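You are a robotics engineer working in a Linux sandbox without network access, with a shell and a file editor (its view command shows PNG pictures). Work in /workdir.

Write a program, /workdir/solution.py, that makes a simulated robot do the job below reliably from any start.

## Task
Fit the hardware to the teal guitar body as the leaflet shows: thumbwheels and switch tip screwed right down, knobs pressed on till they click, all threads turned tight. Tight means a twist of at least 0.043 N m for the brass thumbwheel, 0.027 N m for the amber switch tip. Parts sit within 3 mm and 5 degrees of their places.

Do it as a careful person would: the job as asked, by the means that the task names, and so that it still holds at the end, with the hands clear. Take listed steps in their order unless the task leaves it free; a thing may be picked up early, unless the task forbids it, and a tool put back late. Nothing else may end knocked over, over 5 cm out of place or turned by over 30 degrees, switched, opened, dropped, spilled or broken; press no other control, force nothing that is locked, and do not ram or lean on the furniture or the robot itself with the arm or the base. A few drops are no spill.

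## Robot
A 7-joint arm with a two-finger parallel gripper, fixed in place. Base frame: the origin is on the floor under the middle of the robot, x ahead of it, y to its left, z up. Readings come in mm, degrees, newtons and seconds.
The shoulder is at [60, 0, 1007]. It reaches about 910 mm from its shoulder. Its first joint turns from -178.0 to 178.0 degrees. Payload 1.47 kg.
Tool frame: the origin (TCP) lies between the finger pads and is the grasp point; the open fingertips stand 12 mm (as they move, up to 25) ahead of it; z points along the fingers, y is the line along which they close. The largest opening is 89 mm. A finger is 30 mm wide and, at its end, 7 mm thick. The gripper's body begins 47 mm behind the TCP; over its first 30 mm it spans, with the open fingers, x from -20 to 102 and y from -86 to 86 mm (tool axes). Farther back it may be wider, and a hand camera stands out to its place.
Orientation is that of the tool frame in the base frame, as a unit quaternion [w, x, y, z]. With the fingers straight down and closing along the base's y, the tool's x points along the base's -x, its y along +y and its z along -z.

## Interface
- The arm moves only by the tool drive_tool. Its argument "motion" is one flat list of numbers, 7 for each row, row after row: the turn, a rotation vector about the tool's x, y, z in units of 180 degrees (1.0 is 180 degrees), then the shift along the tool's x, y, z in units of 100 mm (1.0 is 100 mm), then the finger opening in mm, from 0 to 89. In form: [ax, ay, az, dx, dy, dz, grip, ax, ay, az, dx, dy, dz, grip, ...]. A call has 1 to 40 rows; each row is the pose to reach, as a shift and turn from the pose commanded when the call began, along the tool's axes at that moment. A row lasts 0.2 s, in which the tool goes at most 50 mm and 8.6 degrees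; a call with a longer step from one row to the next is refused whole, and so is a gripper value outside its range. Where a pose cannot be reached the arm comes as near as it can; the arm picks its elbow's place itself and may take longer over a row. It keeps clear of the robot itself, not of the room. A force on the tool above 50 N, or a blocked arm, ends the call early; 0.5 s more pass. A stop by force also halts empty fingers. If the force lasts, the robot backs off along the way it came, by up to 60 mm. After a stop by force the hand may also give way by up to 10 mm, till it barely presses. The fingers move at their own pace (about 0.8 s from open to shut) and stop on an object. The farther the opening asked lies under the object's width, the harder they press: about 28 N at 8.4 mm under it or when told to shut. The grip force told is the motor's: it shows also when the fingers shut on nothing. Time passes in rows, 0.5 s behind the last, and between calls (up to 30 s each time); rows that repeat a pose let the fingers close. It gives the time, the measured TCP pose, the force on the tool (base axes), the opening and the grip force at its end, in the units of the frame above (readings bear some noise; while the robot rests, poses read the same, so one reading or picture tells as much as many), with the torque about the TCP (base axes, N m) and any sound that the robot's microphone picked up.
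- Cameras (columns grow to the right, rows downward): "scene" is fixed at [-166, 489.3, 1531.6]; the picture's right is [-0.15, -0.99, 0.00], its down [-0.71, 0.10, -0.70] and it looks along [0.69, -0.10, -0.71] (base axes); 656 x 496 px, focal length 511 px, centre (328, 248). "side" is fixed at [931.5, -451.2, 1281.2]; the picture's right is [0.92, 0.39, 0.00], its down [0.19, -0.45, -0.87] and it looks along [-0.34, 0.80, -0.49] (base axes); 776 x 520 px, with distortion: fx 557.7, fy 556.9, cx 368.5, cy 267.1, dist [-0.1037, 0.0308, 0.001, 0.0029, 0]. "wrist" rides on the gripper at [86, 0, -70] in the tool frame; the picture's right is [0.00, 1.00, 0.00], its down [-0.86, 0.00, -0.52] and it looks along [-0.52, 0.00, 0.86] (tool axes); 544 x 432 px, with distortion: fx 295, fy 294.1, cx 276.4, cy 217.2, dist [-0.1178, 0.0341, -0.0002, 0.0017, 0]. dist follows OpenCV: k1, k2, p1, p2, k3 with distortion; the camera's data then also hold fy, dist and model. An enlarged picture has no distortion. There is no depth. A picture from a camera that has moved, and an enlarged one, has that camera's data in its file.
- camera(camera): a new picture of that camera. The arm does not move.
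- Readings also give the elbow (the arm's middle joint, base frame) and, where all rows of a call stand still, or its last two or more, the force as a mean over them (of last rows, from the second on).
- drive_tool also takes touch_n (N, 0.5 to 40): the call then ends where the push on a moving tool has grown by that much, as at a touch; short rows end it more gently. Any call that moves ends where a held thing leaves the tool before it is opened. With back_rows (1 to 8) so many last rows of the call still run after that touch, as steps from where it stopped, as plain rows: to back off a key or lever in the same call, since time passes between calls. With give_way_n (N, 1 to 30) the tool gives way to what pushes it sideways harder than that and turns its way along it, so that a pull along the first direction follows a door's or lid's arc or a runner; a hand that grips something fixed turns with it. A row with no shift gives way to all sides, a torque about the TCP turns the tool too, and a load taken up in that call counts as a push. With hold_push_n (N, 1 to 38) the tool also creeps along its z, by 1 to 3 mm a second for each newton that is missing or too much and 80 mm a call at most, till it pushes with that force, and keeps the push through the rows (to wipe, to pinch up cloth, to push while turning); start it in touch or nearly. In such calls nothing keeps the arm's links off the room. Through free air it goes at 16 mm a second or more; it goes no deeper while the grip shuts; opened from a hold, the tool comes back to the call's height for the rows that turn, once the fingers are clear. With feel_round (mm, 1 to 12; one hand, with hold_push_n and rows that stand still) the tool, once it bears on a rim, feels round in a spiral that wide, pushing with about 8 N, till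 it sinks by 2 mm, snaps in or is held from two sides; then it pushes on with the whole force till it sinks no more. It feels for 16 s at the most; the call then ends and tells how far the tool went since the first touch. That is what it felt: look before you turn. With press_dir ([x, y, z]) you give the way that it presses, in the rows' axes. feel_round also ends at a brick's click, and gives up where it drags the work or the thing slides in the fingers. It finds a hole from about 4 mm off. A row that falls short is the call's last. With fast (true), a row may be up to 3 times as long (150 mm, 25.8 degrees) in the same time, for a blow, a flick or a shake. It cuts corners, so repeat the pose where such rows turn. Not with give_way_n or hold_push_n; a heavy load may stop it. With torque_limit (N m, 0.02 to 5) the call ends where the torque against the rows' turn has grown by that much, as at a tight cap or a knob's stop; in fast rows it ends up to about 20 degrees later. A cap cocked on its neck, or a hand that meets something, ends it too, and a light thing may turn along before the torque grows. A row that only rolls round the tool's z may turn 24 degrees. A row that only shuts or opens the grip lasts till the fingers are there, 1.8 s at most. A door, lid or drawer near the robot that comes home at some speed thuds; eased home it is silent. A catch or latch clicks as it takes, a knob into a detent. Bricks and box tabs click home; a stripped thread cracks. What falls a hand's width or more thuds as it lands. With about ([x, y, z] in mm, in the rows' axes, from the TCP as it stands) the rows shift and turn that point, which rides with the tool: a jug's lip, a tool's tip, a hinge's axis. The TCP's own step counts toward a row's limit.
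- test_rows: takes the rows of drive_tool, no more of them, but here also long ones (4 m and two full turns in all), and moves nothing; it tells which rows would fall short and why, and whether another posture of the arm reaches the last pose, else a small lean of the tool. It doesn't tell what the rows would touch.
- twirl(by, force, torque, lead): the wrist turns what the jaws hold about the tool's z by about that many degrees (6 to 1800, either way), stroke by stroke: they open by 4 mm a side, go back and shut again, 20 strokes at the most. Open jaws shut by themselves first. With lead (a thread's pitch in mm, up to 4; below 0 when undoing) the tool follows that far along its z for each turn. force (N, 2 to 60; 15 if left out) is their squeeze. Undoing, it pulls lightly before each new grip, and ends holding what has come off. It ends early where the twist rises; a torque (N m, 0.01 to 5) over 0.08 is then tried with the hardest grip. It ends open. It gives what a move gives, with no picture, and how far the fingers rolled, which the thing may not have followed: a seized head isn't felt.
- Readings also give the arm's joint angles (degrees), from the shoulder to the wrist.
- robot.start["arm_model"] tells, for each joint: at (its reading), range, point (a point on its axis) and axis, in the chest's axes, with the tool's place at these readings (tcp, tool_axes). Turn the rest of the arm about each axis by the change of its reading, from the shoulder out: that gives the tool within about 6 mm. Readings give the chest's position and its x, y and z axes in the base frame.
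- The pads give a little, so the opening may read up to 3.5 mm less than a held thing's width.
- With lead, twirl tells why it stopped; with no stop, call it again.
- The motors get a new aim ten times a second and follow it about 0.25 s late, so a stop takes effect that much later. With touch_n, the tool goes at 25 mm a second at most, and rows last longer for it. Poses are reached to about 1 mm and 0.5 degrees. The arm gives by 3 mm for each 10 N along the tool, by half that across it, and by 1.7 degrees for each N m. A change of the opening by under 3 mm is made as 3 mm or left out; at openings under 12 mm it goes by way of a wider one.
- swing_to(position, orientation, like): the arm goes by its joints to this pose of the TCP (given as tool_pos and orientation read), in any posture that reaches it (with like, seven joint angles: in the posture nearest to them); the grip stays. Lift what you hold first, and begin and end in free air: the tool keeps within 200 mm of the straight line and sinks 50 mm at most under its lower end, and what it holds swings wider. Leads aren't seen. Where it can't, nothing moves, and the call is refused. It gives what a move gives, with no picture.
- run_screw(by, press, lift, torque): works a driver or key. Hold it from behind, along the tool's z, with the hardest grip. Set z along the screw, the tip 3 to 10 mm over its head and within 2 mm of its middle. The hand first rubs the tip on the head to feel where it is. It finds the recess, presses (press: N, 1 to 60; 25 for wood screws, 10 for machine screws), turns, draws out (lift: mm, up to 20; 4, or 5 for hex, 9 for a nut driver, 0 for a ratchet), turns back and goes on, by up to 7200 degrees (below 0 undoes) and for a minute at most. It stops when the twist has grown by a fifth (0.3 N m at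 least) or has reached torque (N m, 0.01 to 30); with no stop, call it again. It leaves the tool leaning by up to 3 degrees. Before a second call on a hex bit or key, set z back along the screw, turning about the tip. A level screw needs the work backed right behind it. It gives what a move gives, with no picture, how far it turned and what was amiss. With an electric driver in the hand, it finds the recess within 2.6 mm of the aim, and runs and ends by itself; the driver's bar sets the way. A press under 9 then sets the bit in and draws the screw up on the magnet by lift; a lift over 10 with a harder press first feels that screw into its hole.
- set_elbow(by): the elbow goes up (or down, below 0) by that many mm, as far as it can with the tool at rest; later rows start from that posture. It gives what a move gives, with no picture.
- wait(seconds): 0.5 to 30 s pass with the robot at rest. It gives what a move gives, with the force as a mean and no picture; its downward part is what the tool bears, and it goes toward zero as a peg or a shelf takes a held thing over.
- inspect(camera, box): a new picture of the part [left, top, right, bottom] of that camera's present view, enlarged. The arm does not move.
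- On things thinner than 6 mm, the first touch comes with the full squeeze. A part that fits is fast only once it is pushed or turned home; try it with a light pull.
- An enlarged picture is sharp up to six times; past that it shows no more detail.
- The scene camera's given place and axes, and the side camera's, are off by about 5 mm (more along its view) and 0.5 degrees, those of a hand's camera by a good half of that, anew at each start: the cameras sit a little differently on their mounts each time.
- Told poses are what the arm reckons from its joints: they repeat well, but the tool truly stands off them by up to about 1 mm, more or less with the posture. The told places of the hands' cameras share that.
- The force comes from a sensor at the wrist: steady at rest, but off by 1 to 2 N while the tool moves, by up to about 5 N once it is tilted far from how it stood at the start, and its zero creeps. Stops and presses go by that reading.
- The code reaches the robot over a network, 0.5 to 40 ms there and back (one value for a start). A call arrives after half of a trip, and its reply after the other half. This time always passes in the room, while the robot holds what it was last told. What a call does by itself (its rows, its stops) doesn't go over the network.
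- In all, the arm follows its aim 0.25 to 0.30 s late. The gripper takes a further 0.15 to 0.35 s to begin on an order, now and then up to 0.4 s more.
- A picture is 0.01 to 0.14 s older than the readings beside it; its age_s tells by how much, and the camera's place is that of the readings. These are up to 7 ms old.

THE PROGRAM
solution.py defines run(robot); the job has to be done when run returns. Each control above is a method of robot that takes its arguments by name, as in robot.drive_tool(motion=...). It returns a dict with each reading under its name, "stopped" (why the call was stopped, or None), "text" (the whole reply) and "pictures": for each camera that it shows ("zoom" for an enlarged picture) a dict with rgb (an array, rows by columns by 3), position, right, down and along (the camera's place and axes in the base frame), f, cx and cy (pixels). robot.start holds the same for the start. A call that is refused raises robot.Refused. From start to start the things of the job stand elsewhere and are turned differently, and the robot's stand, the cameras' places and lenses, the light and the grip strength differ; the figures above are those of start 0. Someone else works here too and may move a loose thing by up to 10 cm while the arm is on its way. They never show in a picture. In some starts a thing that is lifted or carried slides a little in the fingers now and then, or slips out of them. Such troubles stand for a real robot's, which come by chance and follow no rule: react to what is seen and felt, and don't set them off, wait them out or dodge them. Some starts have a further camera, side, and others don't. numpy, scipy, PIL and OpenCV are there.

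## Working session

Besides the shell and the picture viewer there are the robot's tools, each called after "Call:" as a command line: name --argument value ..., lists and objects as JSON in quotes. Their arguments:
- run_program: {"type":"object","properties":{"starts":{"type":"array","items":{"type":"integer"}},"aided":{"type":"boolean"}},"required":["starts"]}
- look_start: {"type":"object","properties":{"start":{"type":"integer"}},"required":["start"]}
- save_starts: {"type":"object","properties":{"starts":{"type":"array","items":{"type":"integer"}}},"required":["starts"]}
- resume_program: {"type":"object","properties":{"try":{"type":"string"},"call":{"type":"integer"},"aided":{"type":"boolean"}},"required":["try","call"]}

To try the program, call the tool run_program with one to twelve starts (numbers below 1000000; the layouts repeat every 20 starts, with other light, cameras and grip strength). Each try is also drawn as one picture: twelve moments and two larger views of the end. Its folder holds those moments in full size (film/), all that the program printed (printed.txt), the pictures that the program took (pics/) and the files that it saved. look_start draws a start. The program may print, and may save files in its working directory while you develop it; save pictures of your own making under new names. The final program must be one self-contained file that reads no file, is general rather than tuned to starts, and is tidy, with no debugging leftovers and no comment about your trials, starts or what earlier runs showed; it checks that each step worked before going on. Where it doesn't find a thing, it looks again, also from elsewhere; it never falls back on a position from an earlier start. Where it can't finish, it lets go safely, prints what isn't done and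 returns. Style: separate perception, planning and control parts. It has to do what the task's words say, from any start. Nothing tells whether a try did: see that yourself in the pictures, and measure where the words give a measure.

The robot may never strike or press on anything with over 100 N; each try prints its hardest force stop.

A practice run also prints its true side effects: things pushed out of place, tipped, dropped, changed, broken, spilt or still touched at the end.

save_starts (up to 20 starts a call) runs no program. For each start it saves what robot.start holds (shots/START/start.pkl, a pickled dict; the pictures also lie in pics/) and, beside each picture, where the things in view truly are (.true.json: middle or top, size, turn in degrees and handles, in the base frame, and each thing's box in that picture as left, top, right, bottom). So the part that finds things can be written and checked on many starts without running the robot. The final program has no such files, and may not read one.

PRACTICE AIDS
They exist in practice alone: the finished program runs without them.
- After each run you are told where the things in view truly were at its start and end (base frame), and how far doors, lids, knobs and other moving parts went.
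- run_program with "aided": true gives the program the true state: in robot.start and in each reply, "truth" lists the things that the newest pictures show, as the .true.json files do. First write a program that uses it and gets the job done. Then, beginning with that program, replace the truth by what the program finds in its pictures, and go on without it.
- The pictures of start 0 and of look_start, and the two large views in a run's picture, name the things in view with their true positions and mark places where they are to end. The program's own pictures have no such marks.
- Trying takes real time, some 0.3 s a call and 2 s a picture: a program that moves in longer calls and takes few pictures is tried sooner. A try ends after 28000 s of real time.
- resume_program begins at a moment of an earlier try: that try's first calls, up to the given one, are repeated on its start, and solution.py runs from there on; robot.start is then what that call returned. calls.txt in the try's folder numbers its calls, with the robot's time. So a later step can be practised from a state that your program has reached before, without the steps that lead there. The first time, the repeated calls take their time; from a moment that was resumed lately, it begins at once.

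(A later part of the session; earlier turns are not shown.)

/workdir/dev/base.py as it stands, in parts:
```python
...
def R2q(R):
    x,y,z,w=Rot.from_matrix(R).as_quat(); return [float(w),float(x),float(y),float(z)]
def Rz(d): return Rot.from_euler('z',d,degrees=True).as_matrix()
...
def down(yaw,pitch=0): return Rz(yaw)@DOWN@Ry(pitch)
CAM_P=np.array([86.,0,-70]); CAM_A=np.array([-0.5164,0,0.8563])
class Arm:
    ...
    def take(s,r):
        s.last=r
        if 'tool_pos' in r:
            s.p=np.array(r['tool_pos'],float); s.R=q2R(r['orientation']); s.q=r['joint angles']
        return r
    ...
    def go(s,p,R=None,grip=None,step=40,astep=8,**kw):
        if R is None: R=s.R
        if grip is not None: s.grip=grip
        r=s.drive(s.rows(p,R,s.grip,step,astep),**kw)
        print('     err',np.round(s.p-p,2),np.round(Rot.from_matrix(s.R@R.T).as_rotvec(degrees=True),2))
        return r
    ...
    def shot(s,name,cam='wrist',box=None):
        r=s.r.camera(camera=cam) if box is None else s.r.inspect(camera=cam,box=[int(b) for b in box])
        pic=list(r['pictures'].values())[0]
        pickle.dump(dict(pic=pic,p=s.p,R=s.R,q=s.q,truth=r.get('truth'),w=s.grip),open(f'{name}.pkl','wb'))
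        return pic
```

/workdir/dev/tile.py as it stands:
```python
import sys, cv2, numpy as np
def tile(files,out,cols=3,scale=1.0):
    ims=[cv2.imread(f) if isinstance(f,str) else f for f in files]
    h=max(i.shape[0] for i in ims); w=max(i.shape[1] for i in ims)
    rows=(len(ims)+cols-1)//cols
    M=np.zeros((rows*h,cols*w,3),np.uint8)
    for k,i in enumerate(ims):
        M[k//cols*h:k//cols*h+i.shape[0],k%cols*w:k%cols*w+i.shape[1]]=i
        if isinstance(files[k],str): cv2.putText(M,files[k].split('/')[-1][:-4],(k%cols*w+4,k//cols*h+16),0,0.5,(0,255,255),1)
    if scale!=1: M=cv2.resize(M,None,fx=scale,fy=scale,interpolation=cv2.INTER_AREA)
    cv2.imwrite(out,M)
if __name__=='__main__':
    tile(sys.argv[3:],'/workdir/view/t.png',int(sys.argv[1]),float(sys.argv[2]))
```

View /workdir/view/t.png

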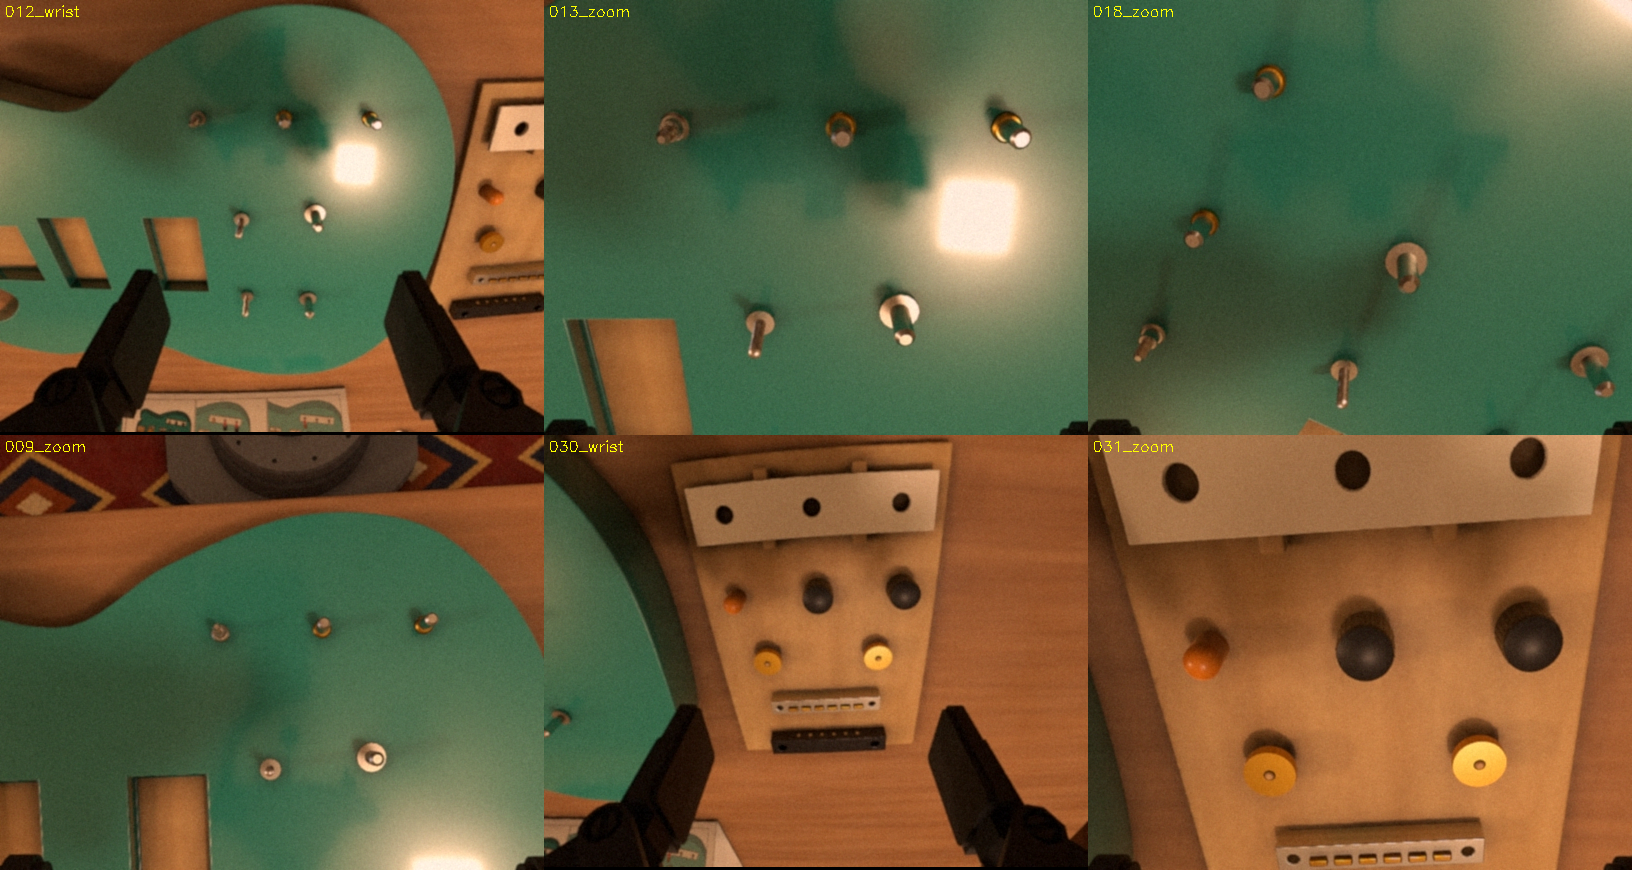

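```bash
cd /workdir; cat >> dev/base.py <<'EOF'

class Kin:
    def __init__(s,start):
        m=start['arm_model']; C=np.array(start['chest axes']).T; o=np.array(start['chest position'])
        s.at=np.array(m['at']); s.lo,s.hi=np.array(m['range']).T
        s.pt=np.array(m['point'])@C.T+o; ax=np.array(m['axis'])@C.T; s.ax=ax/np.linalg.norm(ax,axis=1)[:,None]
        s.p0=C@m['tcp']+o; s.R0=Rot.from_matrix(C@np.array(m['tool_axes']).T).as_matrix()
    def fk(s,q):
        R=np.eye(3); t=np.zeros(3); P=[];A=[]
        Rs=Rot.from_rotvec(s.ax*np.radians(np.array(q)-s.at)[:,None]).as_matrix()
        for i in range(7):
            P.append(R@s.pt[i]+t); A.append(R@s.ax[i])
            t=t+R@(s.pt[i]-Rs[i]@s.pt[i]); R=R@Rs[i]
        return R@s.p0+t,R@s.R0,np.array(P),np.array(A)
    def ik(s,p,R,q0=None):
        if q0 is None:
            az=np.degrees(np.arctan2(p[1],p[0]-60)); yaw=np.degrees(np.arctan2(R[1,0],R[0,0]))
            q0=[az,20,0,80,0,80,(az-yaw+180)%360-180]
        q=np.array(q0,float)
        for it in range(60):
            pp,RR,P,A=s.fk(q)
            e=np.r_[(p-pp)/300,Rot.from_matrix(R@RR.T).as_rotvec()]
            if np.linalg.norm(e)<2e-4: return q
            J=np.vstack([np.cross(A,pp-P).T/300,A.T])
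            dq=np.degrees(J.T@np.linalg.solve(J@J.T+1e-3*np.eye(6),e))
            q=np.clip(q+dq*min(1,15/np.abs(dq).max()),s.lo+2,s.hi-2)
        return None
def outward(yaw,pitch=0):
    "tool x (camera side) along yaw; pitch>0 leans the fingers toward +x"
    return down(yaw+180,pitch)
EOF
cat > dev/k.py <<'EOF'
import sys; sys.path.insert(0,'/workdir/dev')
from base import *
st=pickle.load(open('/workdir/shots/0/start.pkl','rb'))
K=Kin(st)
print(K.fk([39.1, 49.2, -5.9, 26.6, 3.9, 127.0, -175.4])[0],[491.9, 330.3, 1061.9])
print(K.fk([24.3, 52.4, 65.7, 87.5, -49.4, 72.6, -127.0])[0],[273.3, 566.7, 867.9])
print(np.round(K.fk([0]*7)[2],1),K.fk([0]*7)[0])
print(outward(0,31)@CAM_A, outward(0,31)[:,2])
for pitch in (0,10,20,31,45,60):
  for z in (770,850,950,1050):
    ok=[]
    for r in range(200,950,10):
        q=K.ik(np.array([60+r,0,z]),outward(0,pitch))
        if q is not None: ok.append((r,q))
    print(pitch,z,ok[0][0],ok[-1][0],np.round(ok[-1][1]),np.round(ok[-4][1]))
EOF
python3 dev/k.py
```

```text
[ 491.59942445  330.52787868 1061.45379171] [491.9, 330.3, 1061.9]
[272.61394738 566.72069794 867.74747932] [273.3, 566.7, 867.9]
[[ 5.9900e+01  0.0000e+00  1.0070e+03]
 [ 5.9900e+01  0.0000e+00  1.0070e+03]
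 [ 5.9900e+01  0.0000e+00  1.3000e+03]
 [ 1.1240e+02 -0.0000e+00  1.3000e+03]
 [ 3.4900e+01 -0.0000e+00  1.6425e+03]
 [ 3.4900e+01 -0.0000e+00  1.6425e+03]
 [-4.1100e+01 -1.0000e-01  1.7395e+03]] [-4.10758541e+01 -1.08218095e-01  1.88928979e+03]
[-1.61409054e-03  1.97669081e-19 -9.99958021e-01] [ 5.15038075e-01 -6.30739730e-17 -8.57167301e-01]
0 770 220 720 [-0. 72.  0. 37. -0. 72.  0.] [-0. 58.  0. 61.  0. 61.  0.]
0 850 200 710 [-0. 62.  0. 41. -0. 77.  0.] [-0. 50. -0. 62.  0. 68.  0.]
0 950 200 690 [-0. 54.  0. 39. -0. 87.  0.] [-0. 41. -0. 61.  0. 78.  0.]
0 1050 200 650 [-0. 45.  0. 38.  0. 97.  0.] [-0. 32. -0. 59.  0. 89.  0.]
10 770 270 760 [-0. 72.  0. 39. -0. 59.  0.] [-0. 60.  0. 62.  0. 49.  0.]
10 850 250 760 [-0. 68.  0. 33. -0. 69.  0.] [-0. 53. -0. 59.  0. 57.  0.]
10 950 200 740 [-0. 58.  0. 34. -0. 78.  0.] [-0. 44. -0. 59.  0. 67.  0.]
10 1050 200 700 [-0. 47.  0. 38. -0. 85.  0.] [-0. 34. -0. 60.  0. 77.  0.]
20 770 300 800 [-0. 76.  0. 35. -0. 49.  0.] [-0. 63.  0. 60.  0. 37.  0.]
20 850 300 800 [-0. 70.  0. 33. -0. 57.  0.] [-0. 55. -0. 59.  0. 45.  0.]
20 950 200 780 [-0. 57.  0. 40. -0. 63.  0.] [-0. 45. -0. 61.  0. 54.  0.]
20 1050 200 750 [-0. 50.  0. 37. -0. 74.  0.] [-0. 36. -0. 59.  0. 64.  0.]
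31 770 330 830 [-0. 76.  0. 41. -0. 32.  0.] [-0. 65.  0. 62.  0. 22.  0.]
31 850 340 840 [-0. 75.  0. 29. -0. 45.  0.] [-0. 59.  0. 58. -0. 31.  0.]
31 950 280 830 [-0. 67.  0. 28. -0. 54.  0.] [-0. 50. -0. 58. -0. 41.  0.]
31 1050 200 800 [-0. 53.  0. 36. -0. 60.  0.] [-0. 40. -0. 59. -0. 50.  0.]
45 770 320 860 [-0. 82.  0. 39. -0. 14.  0.] [-0. 70.  0. 61. -0.  4.  0.]
45 850 370 870 [-0. 75.  0. 39. -0. 22.  0.] [-0. 62. -0. 61. -0. 11.  0.]
45 950 360 870 [-0. 67.  0. 35. -0. 32.  0.] [-0. 54. -0. 60. -0. 21.  0.]
45 1050 200 850 [-0. 57.  0. 38. -0. 40.  0.] [-0. 44. -0. 61. -0. 30.  0.]
60 770 390 870 [-0. 88.  0. 37. -0. -5.  0.] [ -0.  77.   0.  60.   0. -17.  -0.]
60 850 360 890 [-0. 83.  0. 34. -0.  4.  0.] [-0. 69.  0. 59.  0. -9.  0.]
60 950 400 900 [-0. 77.  0. 27. -0. 15.  0.] [-0. 61. -0. 58. -0.  1.  0.]
60 1050 360 890 [-0. 65.  0. 33. -0. 22.  0.] [-0. 51. -0. 59. -0. 10.  0.]
```

```bash
cd /workdir; cat dev/base.py > solution.py; cat >> solution.py <<'EOF'
def run(robot):
    a=Arm(robot); K=Kin(robot.start)
    T={t['name']:t for t in robot.start['truth']}
    b=T['teal guitar body']; c=np.array(b['centre']); yaw=b['yaw']
    def B(x,y,z): return np.r_[c[:2],0]+Rz(yaw)@np.array([x,y,z])
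    p=B(-50,0,1000); R=outward(yaw+90,0)
    q=K.ik(p,R); print(q)
    r=a.take(robot.swing_to(position=list(p),orientation=R2q(R),like=list(q))); print(r['text']); print(p)
    for k in range(3):
        r=a.take(robot.wait(seconds=0.5)); print(r['tool_pos'],r['orientation'],r['force'])
    cmd=a.p.copy()
    for d in ([0,0,100],[30,0,0],[0.3,0,0],[0.3,0,0],[0.3,0,0],[0.3,0,0],[-0.3,0,0],[-0.3,0,0],[-0.3,0,0],[0,0.5,0],[0,0.5,0],[0,-0.5,0],[0,0,0.5],[0,0,0.5],[0,0,-0.5],[0,0,0],[0,0,0],[0,40,0],[0,-40,0],[0,0,-100]):
        d=np.array(d,float); n=max(1,int(np.ceil(np.linalg.norm(d)/40)))
        r=a.take(robot.drive_tool(motion=[float(x) for k in range(1,n+1) for x in [0,0,0,*(d*k/n/100),89]]))
        cmd+=R@d; e=a.p-cmd
        r=a.take(robot.wait(seconds=0.5)); e2=a.p-cmd
        r=a.take(robot.wait(seconds=1)); e3=a.p-cmd
        print(d,np.round(R.T@e,2),np.round(R.T@e2,2),np.round(R.T@e3,2),np.round(Rot.from_matrix(R.T@a.R).as_rotvec(degrees=True),2),r['force'])
    k=0
    def view(tgt,dist,dy,pitch,boxes,roll=0):
        nonlocal k
        R=outward(yaw+dy,pitch); p=np.array(tgt)-dist*(R@CAM_A)-R@CAM_P
        if K.ik(p,R) is None: print('unreach',k); return
        up=max(a.p[2],p[2],880)
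        a.go([a.p[0],a.p[1],up]); a.go([p[0],p[1],up],R); a.go(p,R); a.take(robot.wait(seconds=0.7))
        for bx in boxes:
            a.shot(f'v{k}',box=bx); k+=1
    Z2=[140,108,412,324]; Z4=[208,163,344,271]
    for dy,pitch in ((90,31),(90,0),(30,0),(150,0)):
        view(B(-90,-30,785),220,dy,pitch,[None,Z2])
        view(B(50,0,785),220,dy,pitch,[None,Z2])
    for dy,pitch in ((90,31),(90,0),(200,0),(-60,0)):
        view(B(-340,70,755),200,dy,pitch,[None,Z2])
        view(B(-340,-50,755),200,dy,pitch,[None,Z2])
    for dy,pitch in ((90,31),(90,0),(0,0)):
        view(B(320,70,760),200,dy,pitch,[None,Z2])
        view(B(320,-80,760),220,dy,pitch,[None,Z2])
EOF
```

```text
(no output)
```

Call:
run_program --starts '[4]' --aided true

```text
start 4: the program ran to its end; ended at 173 s after 178 calls; force stops 0; side effects: none; picture: runs/004_start4/film.png
truly, at the start (base frame, mm): teal guitar body middle [421.0, -123.0, 773.0], turned -88.0 degrees; black bridge pickup middle [490.0, -410.0, 761.0], turned -90.0 degrees; cream pickup ring middle [370.0, -410.0, 752.0], turned -90.0 degrees; gold neck pickup middle [536.0, -487.0, 761.0], turned 63.0 degrees; cream pickup ring middle [311.0, -531.0, 750.0], turned -47.0 degrees; six-saddle bridge middle [478.0, 219.0, 755.0], turned 3.0 degrees; black tailpiece middle [524.0, 222.0, 754.0], turned 3.0 degrees; white control plate middle [332.0, 212.0, 757.0], turned -87.0 degrees; brass thumbwheel middle [432.0, 257.0, 757.0], turned -87.0 degrees; black dome knob middle [383.0, 269.0, 757.0], turned -87.0 degrees; brass thumbwheel middle [436.0, 177.0, 757.0], turned -87.0 degrees; black dome knob middle [386.0, 215.0, 757.0], turned -87.0 degrees; amber switch tip middle [389.0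, 160.0, 757.0], turned -87.0 degrees; guitar hardware leaflet middle [794.0, -158.0, 873.0], turned -84.0 degrees; pickup board middle [430.0, -450.0, 744.0], turned -90.0 degrees
truly, at the end (base frame, mm): teal guitar body middle [421.0, -123.0, 773.0], turned -88.0 degrees; black bridge pickup middle [490.0, -410.0, 761.0], turned -90.0 degrees; cream pickup ring middle [370.0, -410.0, 752.0], turned -90.0 degrees; gold neck pickup middle [536.0, -487.0, 761.0], turned 63.0 degrees; cream pickup ring middle [311.0, -531.0, 750.0], turned -47.0 degrees; six-saddle bridge middle [478.0, 219.0, 755.0], turned 3.0 degrees; black tailpiece middle [524.0, 222.0, 754.0], turned 3.0 degrees; white control plate middle [332.0, 212.0, 757.0], turned -87.0 degrees; brass thumbwheel middle [432.0, 257.0, 757.0], turned -87.0 degrees; black dome knob middle [383.0, 269.0, 757.0], turned -87.0 degrees; brass thumbwheel middle [436.0, 177.0, 757.0], turned -87.0 degrees; black dome knob middle [386.0, 215.0, 757.0], turned -87.0 degrees; amber switch tip middle [389.0, 160.0, 757.0], turned -87.0 degrees; pickup board middle [430.0, -450.0, 744.0], turned -90.0 degrees
 []
     err [-0.33 -0.9  -0.1 ] [0.08 0.01 0.28]
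  drive 1 {} t 152.6 p [314.7, -446.6, 875.5] F [-1.1, -0.4, 0.3] w 88.9 0.1 q [-48.0, 11.7, -22.4, 123.9, 49.7, 46.5, -107.1] stop None None []
     err [-0.23  0.3  -0.2 ] [ 0.12  0.15 -0.3 ]
  drive 1 {} t 154.6 p [314.7, -446.4, 879.6] F [-0.9, -0.5, 0.2] w 88.9 0.2 q [-47.9, 11.2, -22.5, 123.8, 49.1, 46.8, -106.5] stop None None []
     err [-0.1  0.1 -0.4] [0. 0. 0.]
  drive 6 {} t 156.5 p [519.8, -439.3, 880.0] F [0.1, -0.1, -0.2] w 88.9 0.0 q [-27.8, 39.0, -22.4, 79.1, 15.3, 64.8, -54.2] stop None None []
     err [0.41 0.46 0.  ] [-0.11 -0.   -0.05]
  drive 1 {} t 157.4 p [518.4, -439.4, 861.7] F [0.2, -0.1, 0.0] w 88.9 0.1 q [-27.9, 39.9, -22.0, 80.7, 15.7, 62.3, -54.6] stop None None []
     err [-0.99  0.36  0.44] [-0.11 -0.   -0.05]
  drive 1 {} t 159.4 p [518.8, -439.9, 879.0] F [0.1, -0.2, -0.3] w 88.9 0.0 q [-28.0, 38.9, -22.2, 79.3, 15.2, 64.6, -54.2] stop None None []
     err [ 0.  -0.2 -1. ] [-0.    0.11 -0.  ]
  drive 4 {} t 160.9 p [380.0, -444.9, 881.1] F [0.1, -0.3, 0.1] w 88.9 0.0 q [-30.8, 21.6, -26.3, 106.0, 11.7, 54.7, -64.4] stop None None []
     err [ 0.19 -0.27  1.1 ] [-0.22 -0.35  0.18]
  drive 1 {} t 161.7 p [379.8, -445.0, 877.7] F [0.2, -0.4, -0.1] w 88.9 0.2 q [-31.1, 22.3, -26.1, 105.6, 11.9, 55.1, -64.5] stop None None []
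     err [-0.01 -0.37 -0.69] [0.34 0.01 0.18]
  drive 1 {} t 163.7 p [379.7, -444.8, 880.9] F [0.0, -0.4, -0.1] w 88.9 0.1 q [-31.0, 22.0, -26.2, 105.4, 11.7, 55.5, -64.4] stop None None []
     err [-0.1  0.1  0.9] [0. 0. 0.]
  drive 12 {} t 166.6 p [503.6, -458.1, 879.4] F [0.1, -0.7, 0.3] w 88.9 0.0 q [-20.5, 43.4, -37.3, 77.5, 26.4, 67.9, 27.8] stop None None []
     err [ 0.87 -0.47 -0.6 ] [-0.09  0.24  0.11]
  drive 1 {} t 167.4 p [501.5, -457.5, 861.7] F [0.0, -0.6, 0.2] w 88.9 0.0 q [-20.6, 44.1, -36.7, 79.3, 27.0, 65.6, 27.2] stop None None []
     err [-1.23  0.13  0.44] [-0.    0.16  0.11]
  drive 1 {} t 169.4 p [502.1, -456.9, 879.9] F [0.2, -0.3, 0.1] w 88.9 0.1 q [-20.6, 43.0, -37.1, 78.0, 26.2, 67.8, 27.7] stop None None []
     err [ 0.1  0.8 -0.1] [0. 0. 0.]
  drive 4 {} t 170.9 p [352.4, -472.4, 879.4] F [0.0, -0.3, 0.3] w 88.9 0.0 q [-19.9, 28.3, -44.6, 103.3, 23.1, 57.9, 14.7] stop None None []
     err [-0.78  0.79 -0.6 ] [ 0.    0.   -0.38]
  drive 1 {} t 171.6 p [353.6, -473.4, 878.1] F [0.0, -0.5, -0.3] w 88.9 0.1 q [-20.1, 28.7, -44.5, 102.8, 23.3, 58.0, 14.7] stop None None []
     err [ 0.42 -0.21 -0.29] [-0.    0.16 -0.38]
```

```bash
cd /workdir; d=$(ls -d runs/*|tail -1); grep -v -e '^  drive' -e '^     err' $d/printed.txt; ls $d/pics/*.png | xargs -n1 basename | tr '\n' ' '
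```

```text
[-1.14844947e+01 -2.11298884e+01  9.31849186e-03  1.32456111e+02
 -1.93839252e-03  6.86780540e+01 -1.35021950e+01]
time: 4.1
tool_pos: [419.4, -73.2, 999.9]
orientation: [0.001, 1.0, 0.019, -0.001]
force: [-0.1, -0.1, 0.0]
ft_torque: [0.02, -0.02, 0.01]
gripper_width: 88.9
finger_force: 0.0
joint angles: [-11.1, -21.0, -0.3, 132.4, -0.3, 68.8, -13.4]
elbow: [5.1, 11.0, 1299.0]
chest position: [-0.0, 0.0, 1006.9]
chest axes: [[1.0, 0.0, 0.0], [0.0, 1.0, 0.0], [0.0, 0.0, 1.0]]
[ 419.25502516  -73.03045865 1000.        ]
[419.6, -73.3, 1000.0] [0.001, 1.0, 0.018, -0.001] [0.0, -0.1, 0.1]
[419.5, -73.3, 1000.0] [0.001, 1.0, 0.018, -0.001] [-0.1, -0.1, 0.1]
[419.5, -73.3, 1000.0] [0.001, 1.0, 0.018, -0.001] [0.0, -0.2, 0.1]
[  0.   0. 100.] [-0.18 -0.71 -0.3 ] [-0.38 -0.51 -0.3 ] [-0.28 -0.51 -0.3 ] [-0.11 -0.12 -0.06] [0.0, -0.1, 0.1]
[30.  0.  0.] [-0.08 -0.16  0.6 ] [ 0.03 -0.35  0.1 ] [ 0.03 -0.35  0.1 ] [-0.11 -0.12 -0.06] [-0.1, -0.1, 0.0]
[0.3 0.  0. ] [-0.27 -0.35  0.1 ] [-0.27 -0.35  0.1 ] [-0.27 -0.35  0.1 ] [-0.11 -0.12 -0.06] [-0.1, -0.1, 0.1]
[0.3 0.  0. ] [-0.57 -0.35  0.1 ] [-0.57 -0.35  0.1 ] [-0.57 -0.35  0.1 ] [-0.11 -0.12 -0.06] [-0.1, -0.1, 0.0]
[0.3 0.  0. ] [-0.87 -0.35  0.1 ] [-0.87 -0.35  0.1 ] [-0.87 -0.35  0.1 ] [-0.11 -0.12 -0.06] [0.0, -0.1, 0.0]
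[0.3 0.  0. ] [-0.25 -1.02  0.1 ] [-0.25 -0.92  0.1 ] [-0.25 -0.92  0.1 ] [-0.11 -0.12 -0.06] [-0.1, -0.1, 0.1]
[-0.3  0.   0. ] [ 0.05 -0.92  0.1 ] [ 0.05 -0.92  0.1 ] [ 0.05 -0.92  0.1 ] [-0.11 -0.12 -0.06] [0.0, 0.0, -0.1]
[-0.3  0.   0. ] [-0.48 -0.05  0.  ] [-0.48 -0.15  0.  ] [-0.48 -0.15  0.  ] [-0.11 -0.12 -0.06] [-0.1, -0.1, 0.0]
[-0.3  0.   0. ] [-0.18 -0.15  0.  ] [-0.18 -0.15  0.  ] [-0.18 -0.15  0.  ] [-0.11 -0.12 -0.06] [0.1, 0.0, -0.1]
[0.  0.5 0. ] [-0.18 -0.65  0.  ] [-0.18 -0.65  0.  ] [-0.18 -0.65  0.  ] [-0.11 -0.12 -0.06] [0.1, -0.1, -0.1]
[0.  0.5 0. ] [ 0.2  -0.34  0.2 ] [ 0.2  -0.44  0.2 ] [ 0.2  -0.34  0.2 ] [-0.11 -0.12 -0.06] [0.0, -0.1, 0.0]
[ 0.  -0.5  0. ] [0.2  0.06 0.2 ] [0.2  0.06 0.2 ] [0.2  0.16 0.2 ] [-0.11 -0.12 -0.06] [0.0, -0.2, 0.0]
[0.  0.  0.5] [ 0.2   0.06 -0.3 ] [ 0.2   0.06 -0.3 ] [ 0.2   0.06 -0.3 ] [-0.11 -0.12 -0.06] [0.1, -0.1, -0.2]
[0.  0.  0.5] [ 0.31 -0.13  0.2 ] [ 0.31 -0.13  0.1 ] [ 0.31 -0.13  0.1 ] [-0.11 -0.12 -0.06] [0.0, -0.1, -0.1]
[ 0.   0.  -0.5] [ 0.31 -0.13  0.6 ] [ 0.31 -0.13  0.6 ] [ 0.31 -0.13  0.6 ] [-0.11 -0.12 -0.06] [0.0, -0.2, 0.0]
[0. 0. 0.] [ 0.31 -0.13  0.6 ] [ 0.31 -0.13  0.6 ] [ 0.31 -0.13  0.6 ] [-0.11 -0.12 -0.06] [-0.1, -0.1, 0.1]
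[0. 0. 0.] [ 0.31 -0.13  0.6 ] [ 0.31 -0.13  0.6 ] [ 0.31 -0.13  0.6 ] [-0.11 -0.12 -0.06] [0.1, 0.0, 0.0]
[ 0. 40.  0.] [-0.    0.18  0.2 ] [ 0.02 -0.32  0.2 ] [ 0.02 -0.32  0.2 ] [-0.11 -0.12 -0.06] [-0.1, -0.2, 0.1]
[  0. -40.   0.] [-0.18 -0.55  0.2 ] [-0.38 -0.56  0.2 ] [-0.38 -0.56  0.2 ] [-0.11 -0.12 -0.06] [-0.1, -0.3, -0.1]
[   0.    0. -100.] [-0.98 -0.58  0.1 ] [-0.49 -0.16  0.1 ] [-0.59 -0.16  0.  ] [-0.11 -0.12 -0.06] [0.0, -0.2, -0.1]
unreach 0
unreach 26
unreach 26
000_scene.png 000_side.png 000_wrist.png 083_wrist.png 084_zoom.png 090_wrist.png 091_zoom.png 097_wrist.png 098_zoom.png 103_wrist.png 104_zoom.png 110_wrist.png 111_zoom.png 118_wrist.png 119_zoom.png 124_wrist.png 125_zoom.png 131_wrist.png 132_zoom.png 138_wrist.png 139_zoom.png 145_wrist.png 146_zoom.png 151_wrist.png 152_zoom.png 158_wrist.png 159_zoom.png 164_wrist.png 165_zoom.png 171_wrist.png 172_zoom.png 177_wrist.png 178_zoom.png 184_wrist.png 185_zoom.png 191_wrist.png 192_zoom.png 197_wrist.png 198_zoom.png 204_wrist.png 205_zoom.png 
```

```bash
cd /workdir/runs/004_start4/pics; python3 /workdir/dev/tile.py 3 1 083_wrist.png 084_zoom.png 091_zoom.png 098_zoom.png 104_zoom.png 119_zoom.png; cp /workdir/view/t.png /workdir/view/t1.png;  python3 /workdir/dev/tile.py 3 1 132_zoom.png 139_zoom.png 146_zoom.png 152_zoom.png 159_zoom.png 165_zoom.png; cp /workdir/view/t.png /workdir/view/t2.png; python3 /workdir/dev/tile.py 3 1 172_zoom.png 178_zoom.png 185_zoom.png 192_zoom.png 198_zoom.png 205_zoom.png
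```

```text
(no output)
```

View /workdir/view/t1.png

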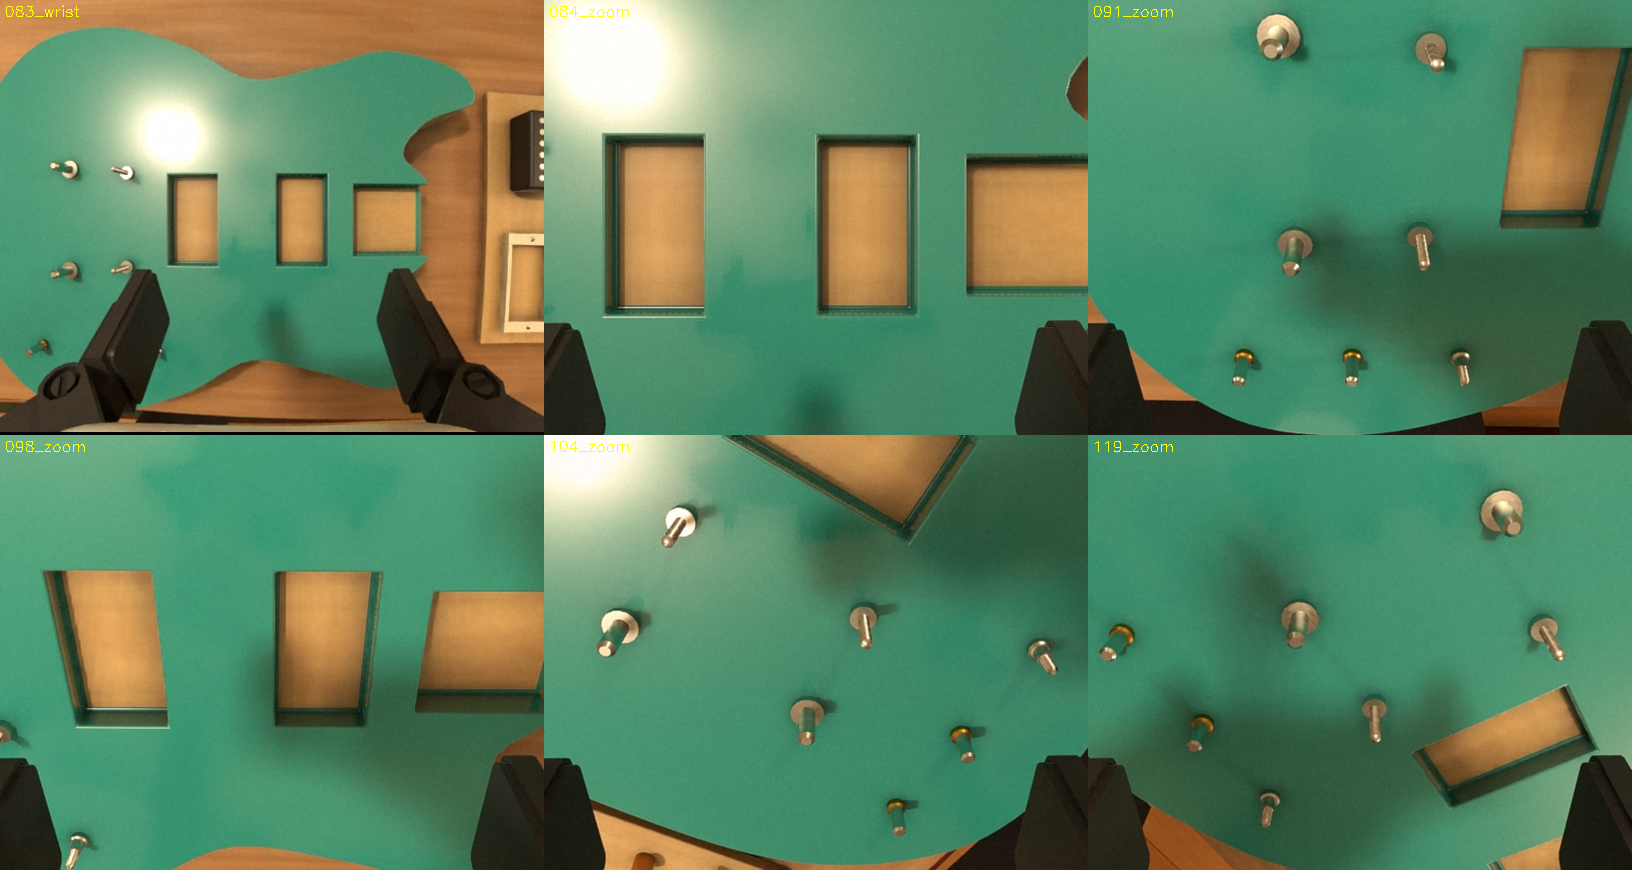

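View /workdir/view/t2.png

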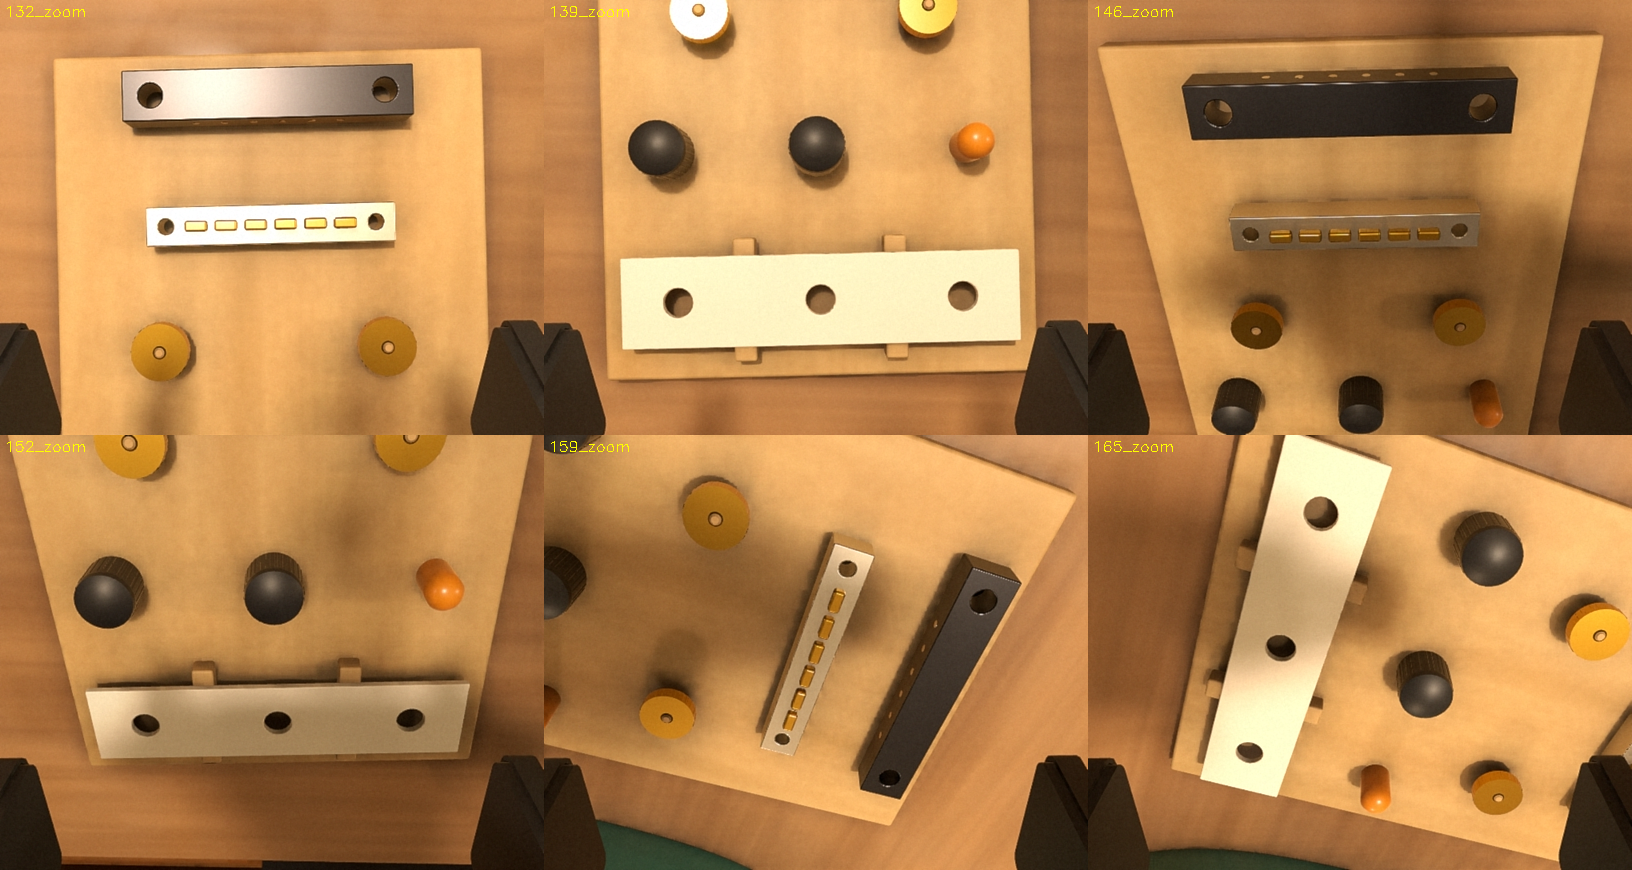

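View /workdir/view/t.png

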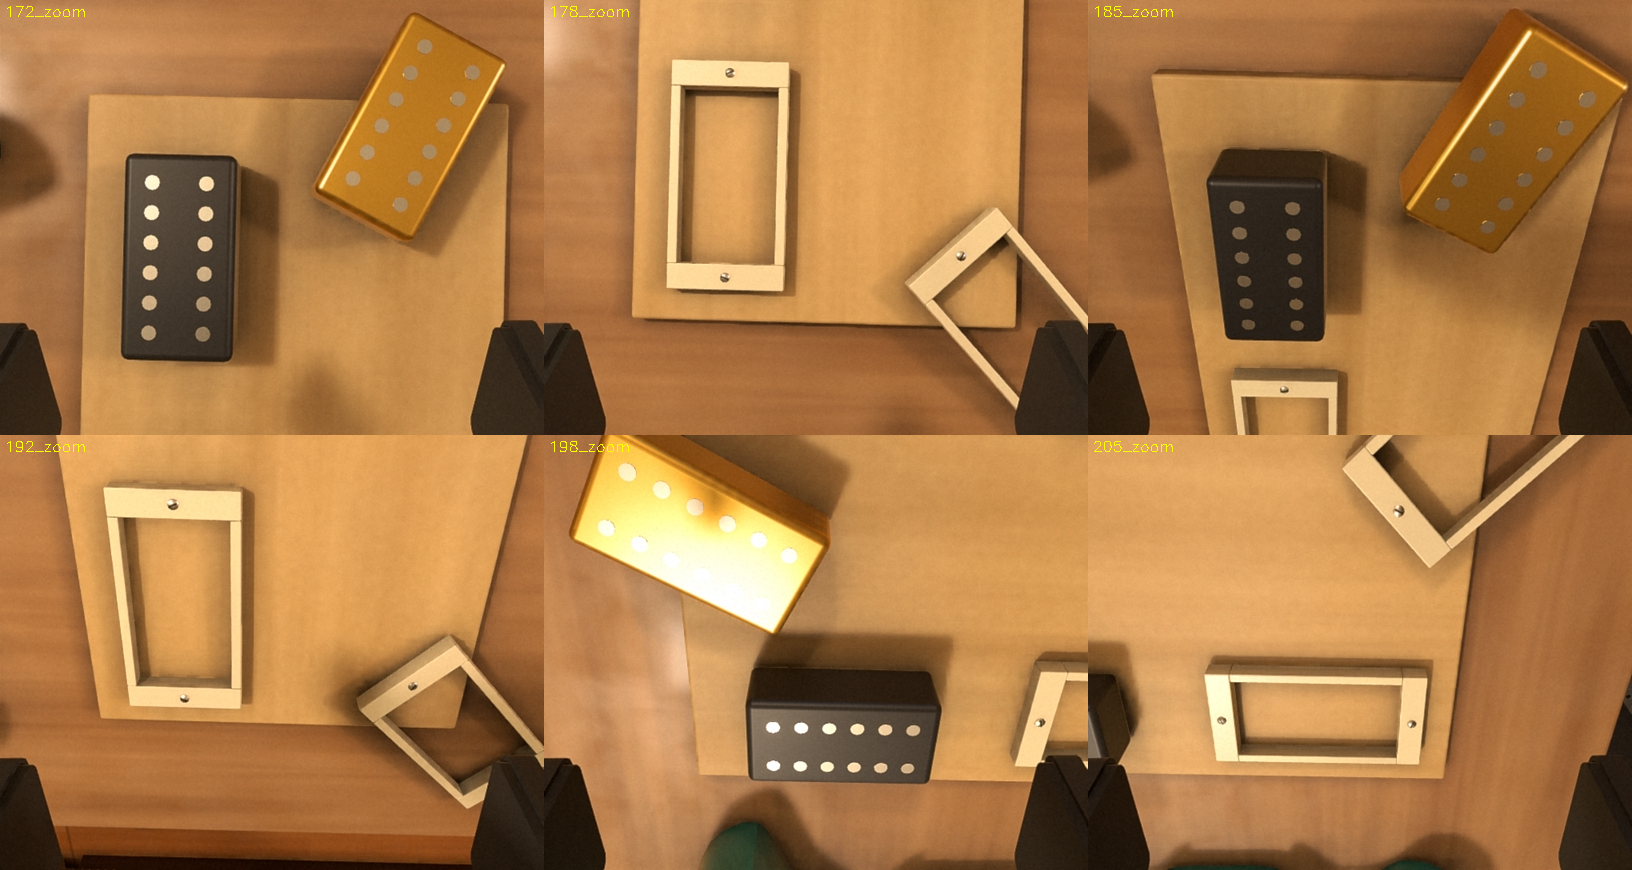

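```bash
cd /workdir; cat > dev/vis0.py <<'EOF'
import sys; sys.path.insert(0,'/workdir/dev')
from base import *
import cv2
from tile import tile
def load(run,name): return pickle.load(open(f'/workdir/runs/{run}/{name}.pkl','rb'))
def project(pic,P,cal=None):
    R=np.array([pic['right'],pic['down'],pic['along']],float)
    X=(np.asarray(P,float)-pic['position'])@R.T
    if cal is not None: X=(X-cal[3:6])@Rot.from_rotvec(cal[:3],degrees=True).as_matrix()
    x=X[...,0]/X[...,2]; y=X[...,1]/X[...,2]
    if 'dist' in pic:
        k1,k2,p1,p2,k3=pic['dist']; r2=x*x+y*y; s=1+r2*(k1+r2*(k2+r2*k3))
        x,y=x*s+2*p1*x*y+p2*(r2+2*x*x),y*s+p1*(r2+2*y*y)+2*p2*x*y
    return np.stack([pic['f']*x+pic['cx'],pic.get('fy',pic['f'])*y+pic['cy']],-1)
def ortho(pic,R,t,xr,yr,res,cal=None):
    X,Y=np.meshgrid(np.arange(xr[0],xr[1],res),np.arange(yr[1],yr[0],-res))
    P=np.stack([X,Y,0*X],-1)@R.T+t
    uv=project(pic,P,cal).astype(np.float32)
    return cv2.remap(pic['rgb'],uv[...,0],uv[...,1],cv2.INTER_CUBIC)
def grid(im,xr,yr,res,step=10):
    im=im.copy()
    for x in range(int(np.ceil(xr[0]/step))*step,int(xr[1]),step):
        u=int(round((x-xr[0])/res)); im[::4,u]=(255,255,255)
        cv2.putText(im,str(x),(u-8,10),0,0.33,(255,255,0),1)
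    for y in range(int(np.ceil((yr[0]+1)/step))*step,int(yr[1]),step):
        v=int(round((yr[1]-y)/res)); im[v,::4]=(255,255,255)
        cv2.putText(im,str(y),(0,v+3),0,0.33,(255,255,0),1)
    return im
EOF
cat > dev/a.py <<'EOF'
from vis0 import *
R=Rz(-88); t=np.array([421,-123,784.])
xr,yr=(-180,170),(-120,70)
ims=[grid(ortho(load('004_start4',f'v{k}')['pic'],R,t,xr,yr,0.25),xr,yr,0.25)[:,:,::-1] for k in (0,2)]
tile(ims,'/workdir/view/t.png',1)
print({k:v for k,v in load('004_start4','v1')['pic'].items() if k!='rgb'},{k:v for k,v in load('004_start4','v0')['pic'].items() if k!='rgb'})
EOF
cd dev; python3 a.py
```

```text
{'position': array([ 424.1, -173.7, 1005.6]), 'right': array([ 0.0352, -0.9994,  0.0019]), 'down': array([-0.9994, -0.0352,  0.0012]), 'along': array([-0.0012, -0.0019, -1.    ]), 'f': 566.6, 'cx': 273.7, 'cy': 219.9, 'age_s': 0.046} {'position': array([ 424.1, -173.7, 1005.6]), 'right': array([ 0.0352, -0.9994,  0.0019]), 'down': array([-0.9994, -0.0352,  0.0012]), 'along': array([-0.0012, -0.0019, -1.    ]), 'f': 295.0, 'cx': 276.4, 'cy': 217.2, 'fy': 294.1, 'dist': array([-0.1178,  0.0341, -0.0002,  0.0017,  0.    ]), 'model': 'radial', 'age_s': 0.026}
```

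View /workdir/view/t.png

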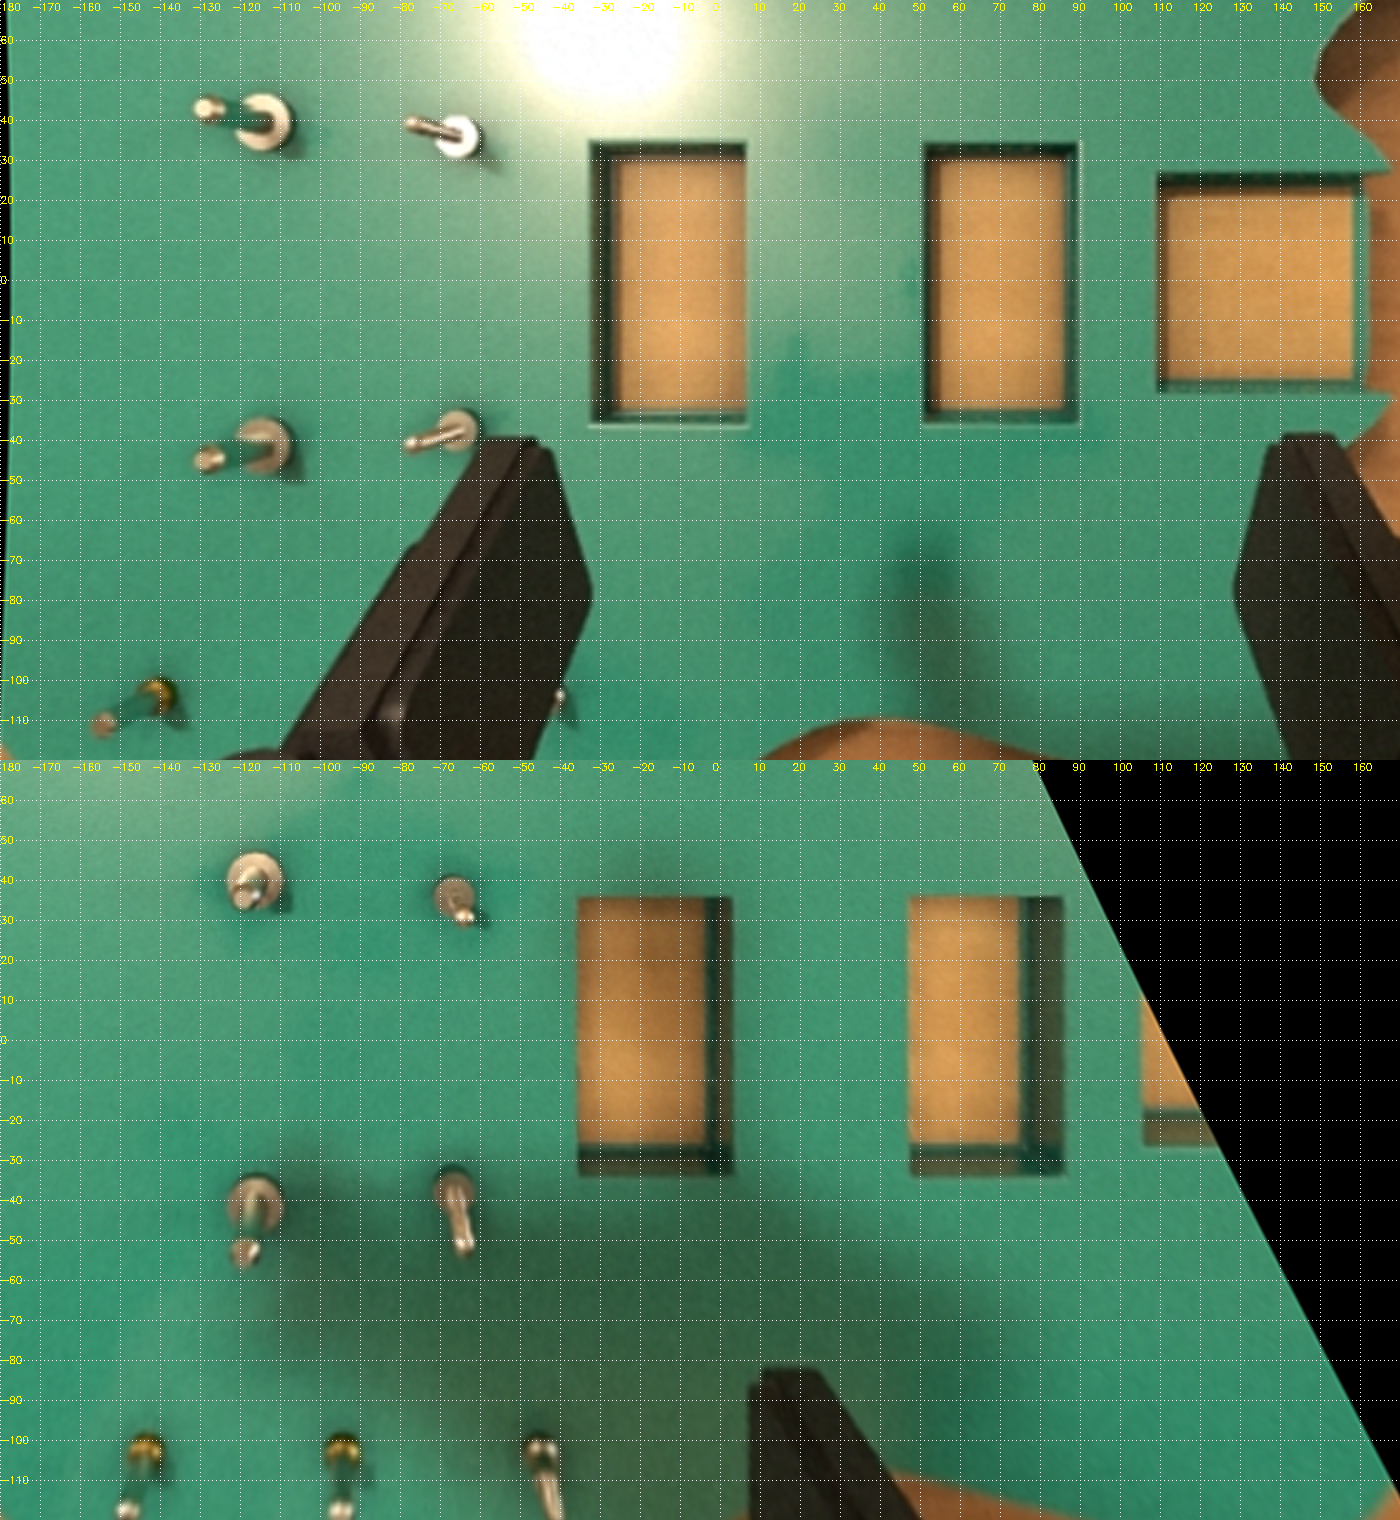

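```bash
cd /workdir; cat >> dev/base.py <<'EOF'
def pix(pic,P):
    R=np.array([pic['right'],pic['down'],pic['along']],float)
    X=(np.asarray(P,float)-pic['position'])@R.T
    return np.array([pic['f']*X[0]/X[2]+pic['cx'],pic['f']*X[1]/X[2]+pic['cy']])
EOF
cat dev/base.py > solution.py; cat >> solution.py <<'EOF'
def run(robot):
    a=Arm(robot); K=Kin(robot.start)
    T={t['name']:t for t in robot.start['truth']}
    b=T['teal guitar body']; c=np.array(b['centre']); yaw=b['yaw']
    def B(x,y,z): return np.r_[c[:2],0]+Rz(yaw)@np.array([x,y,z])
    p=B(-50,0,1000); R=outward(yaw+90,0)
    q=K.ik(p,R); print(q)
    r=a.take(robot.swing_to(position=list(p),orientation=R2q(R),like=list(q)))
    k=0
    def view(tgt,dist,dy,pitch,pts,zoom=6):
        nonlocal k
        R=outward(yaw+dy,pitch); p=np.array(tgt)-dist*(R@CAM_A)-R@CAM_P
        if K.ik(p,R) is None: print('unreach',k); return
        up=max(a.p[2],p[2],880)
        a.go([a.p[0],a.p[1],up]); a.go([p[0],p[1],up],R); a.go(p,R); a.take(robot.wait(seconds=0.7))
        pic=a.shot(f'v{k}'); k+=1
        for P in pts:
            u=pix(pic,P); h=np.array([272,216])/zoom
            a.shot(f'v{k}',box=[*(u-h),*(u+h)]); k+=1
    view(B(-90,0,790),190,180,-25,[B(-116,41,795),B(-66,37,795),B(-66,-37,795)])
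    view(B(-90,-103,790),170,90,-10,[B(-144,-103,795),B(-94,-103,795),B(-44,-103,795)])
    view(B(-90,-103,790),190,180,-25,[B(-144,-103,795),B(-94,-103,795),B(-44,-103,795)])
    view(B(-310,0,757),230,180,-25,[B(-339,-23,757),B(-284,-22,757),B(-299,25,757),B(-310,69,757),B(-310,115,757),B(-310,-77,757)])
    # the fingers
    a.go(B(-50,0,900),outward(yaw+90,0))
    for g in (89,60,40,20,10,0):
        a.go(a.p,grip=g); a.take(robot.wait(seconds=1.5)); a.shot(f'f{g}')
        s=robot.start['pictures']['scene']; u=pix(s,a.p); a.shot(f's{g}','scene',[*(u-[55,60]),*(u+[55,25])])
        s=robot.start['pictures']['side']; u=pix(s,a.p); a.shot(f'd{g}','side',[*(u-[65,60]),*(u+[65,25])])
    # leaflet
    L=B(48,372,873)
    view(L,420,-90+360,-30,[L,B(150,340,800),B(60,340,800)],3)
EOF
sed -i 's/view(L,420,-90+360,-30/view(L,420,-95,-25/' solution.py
```

```text
(no output)
```

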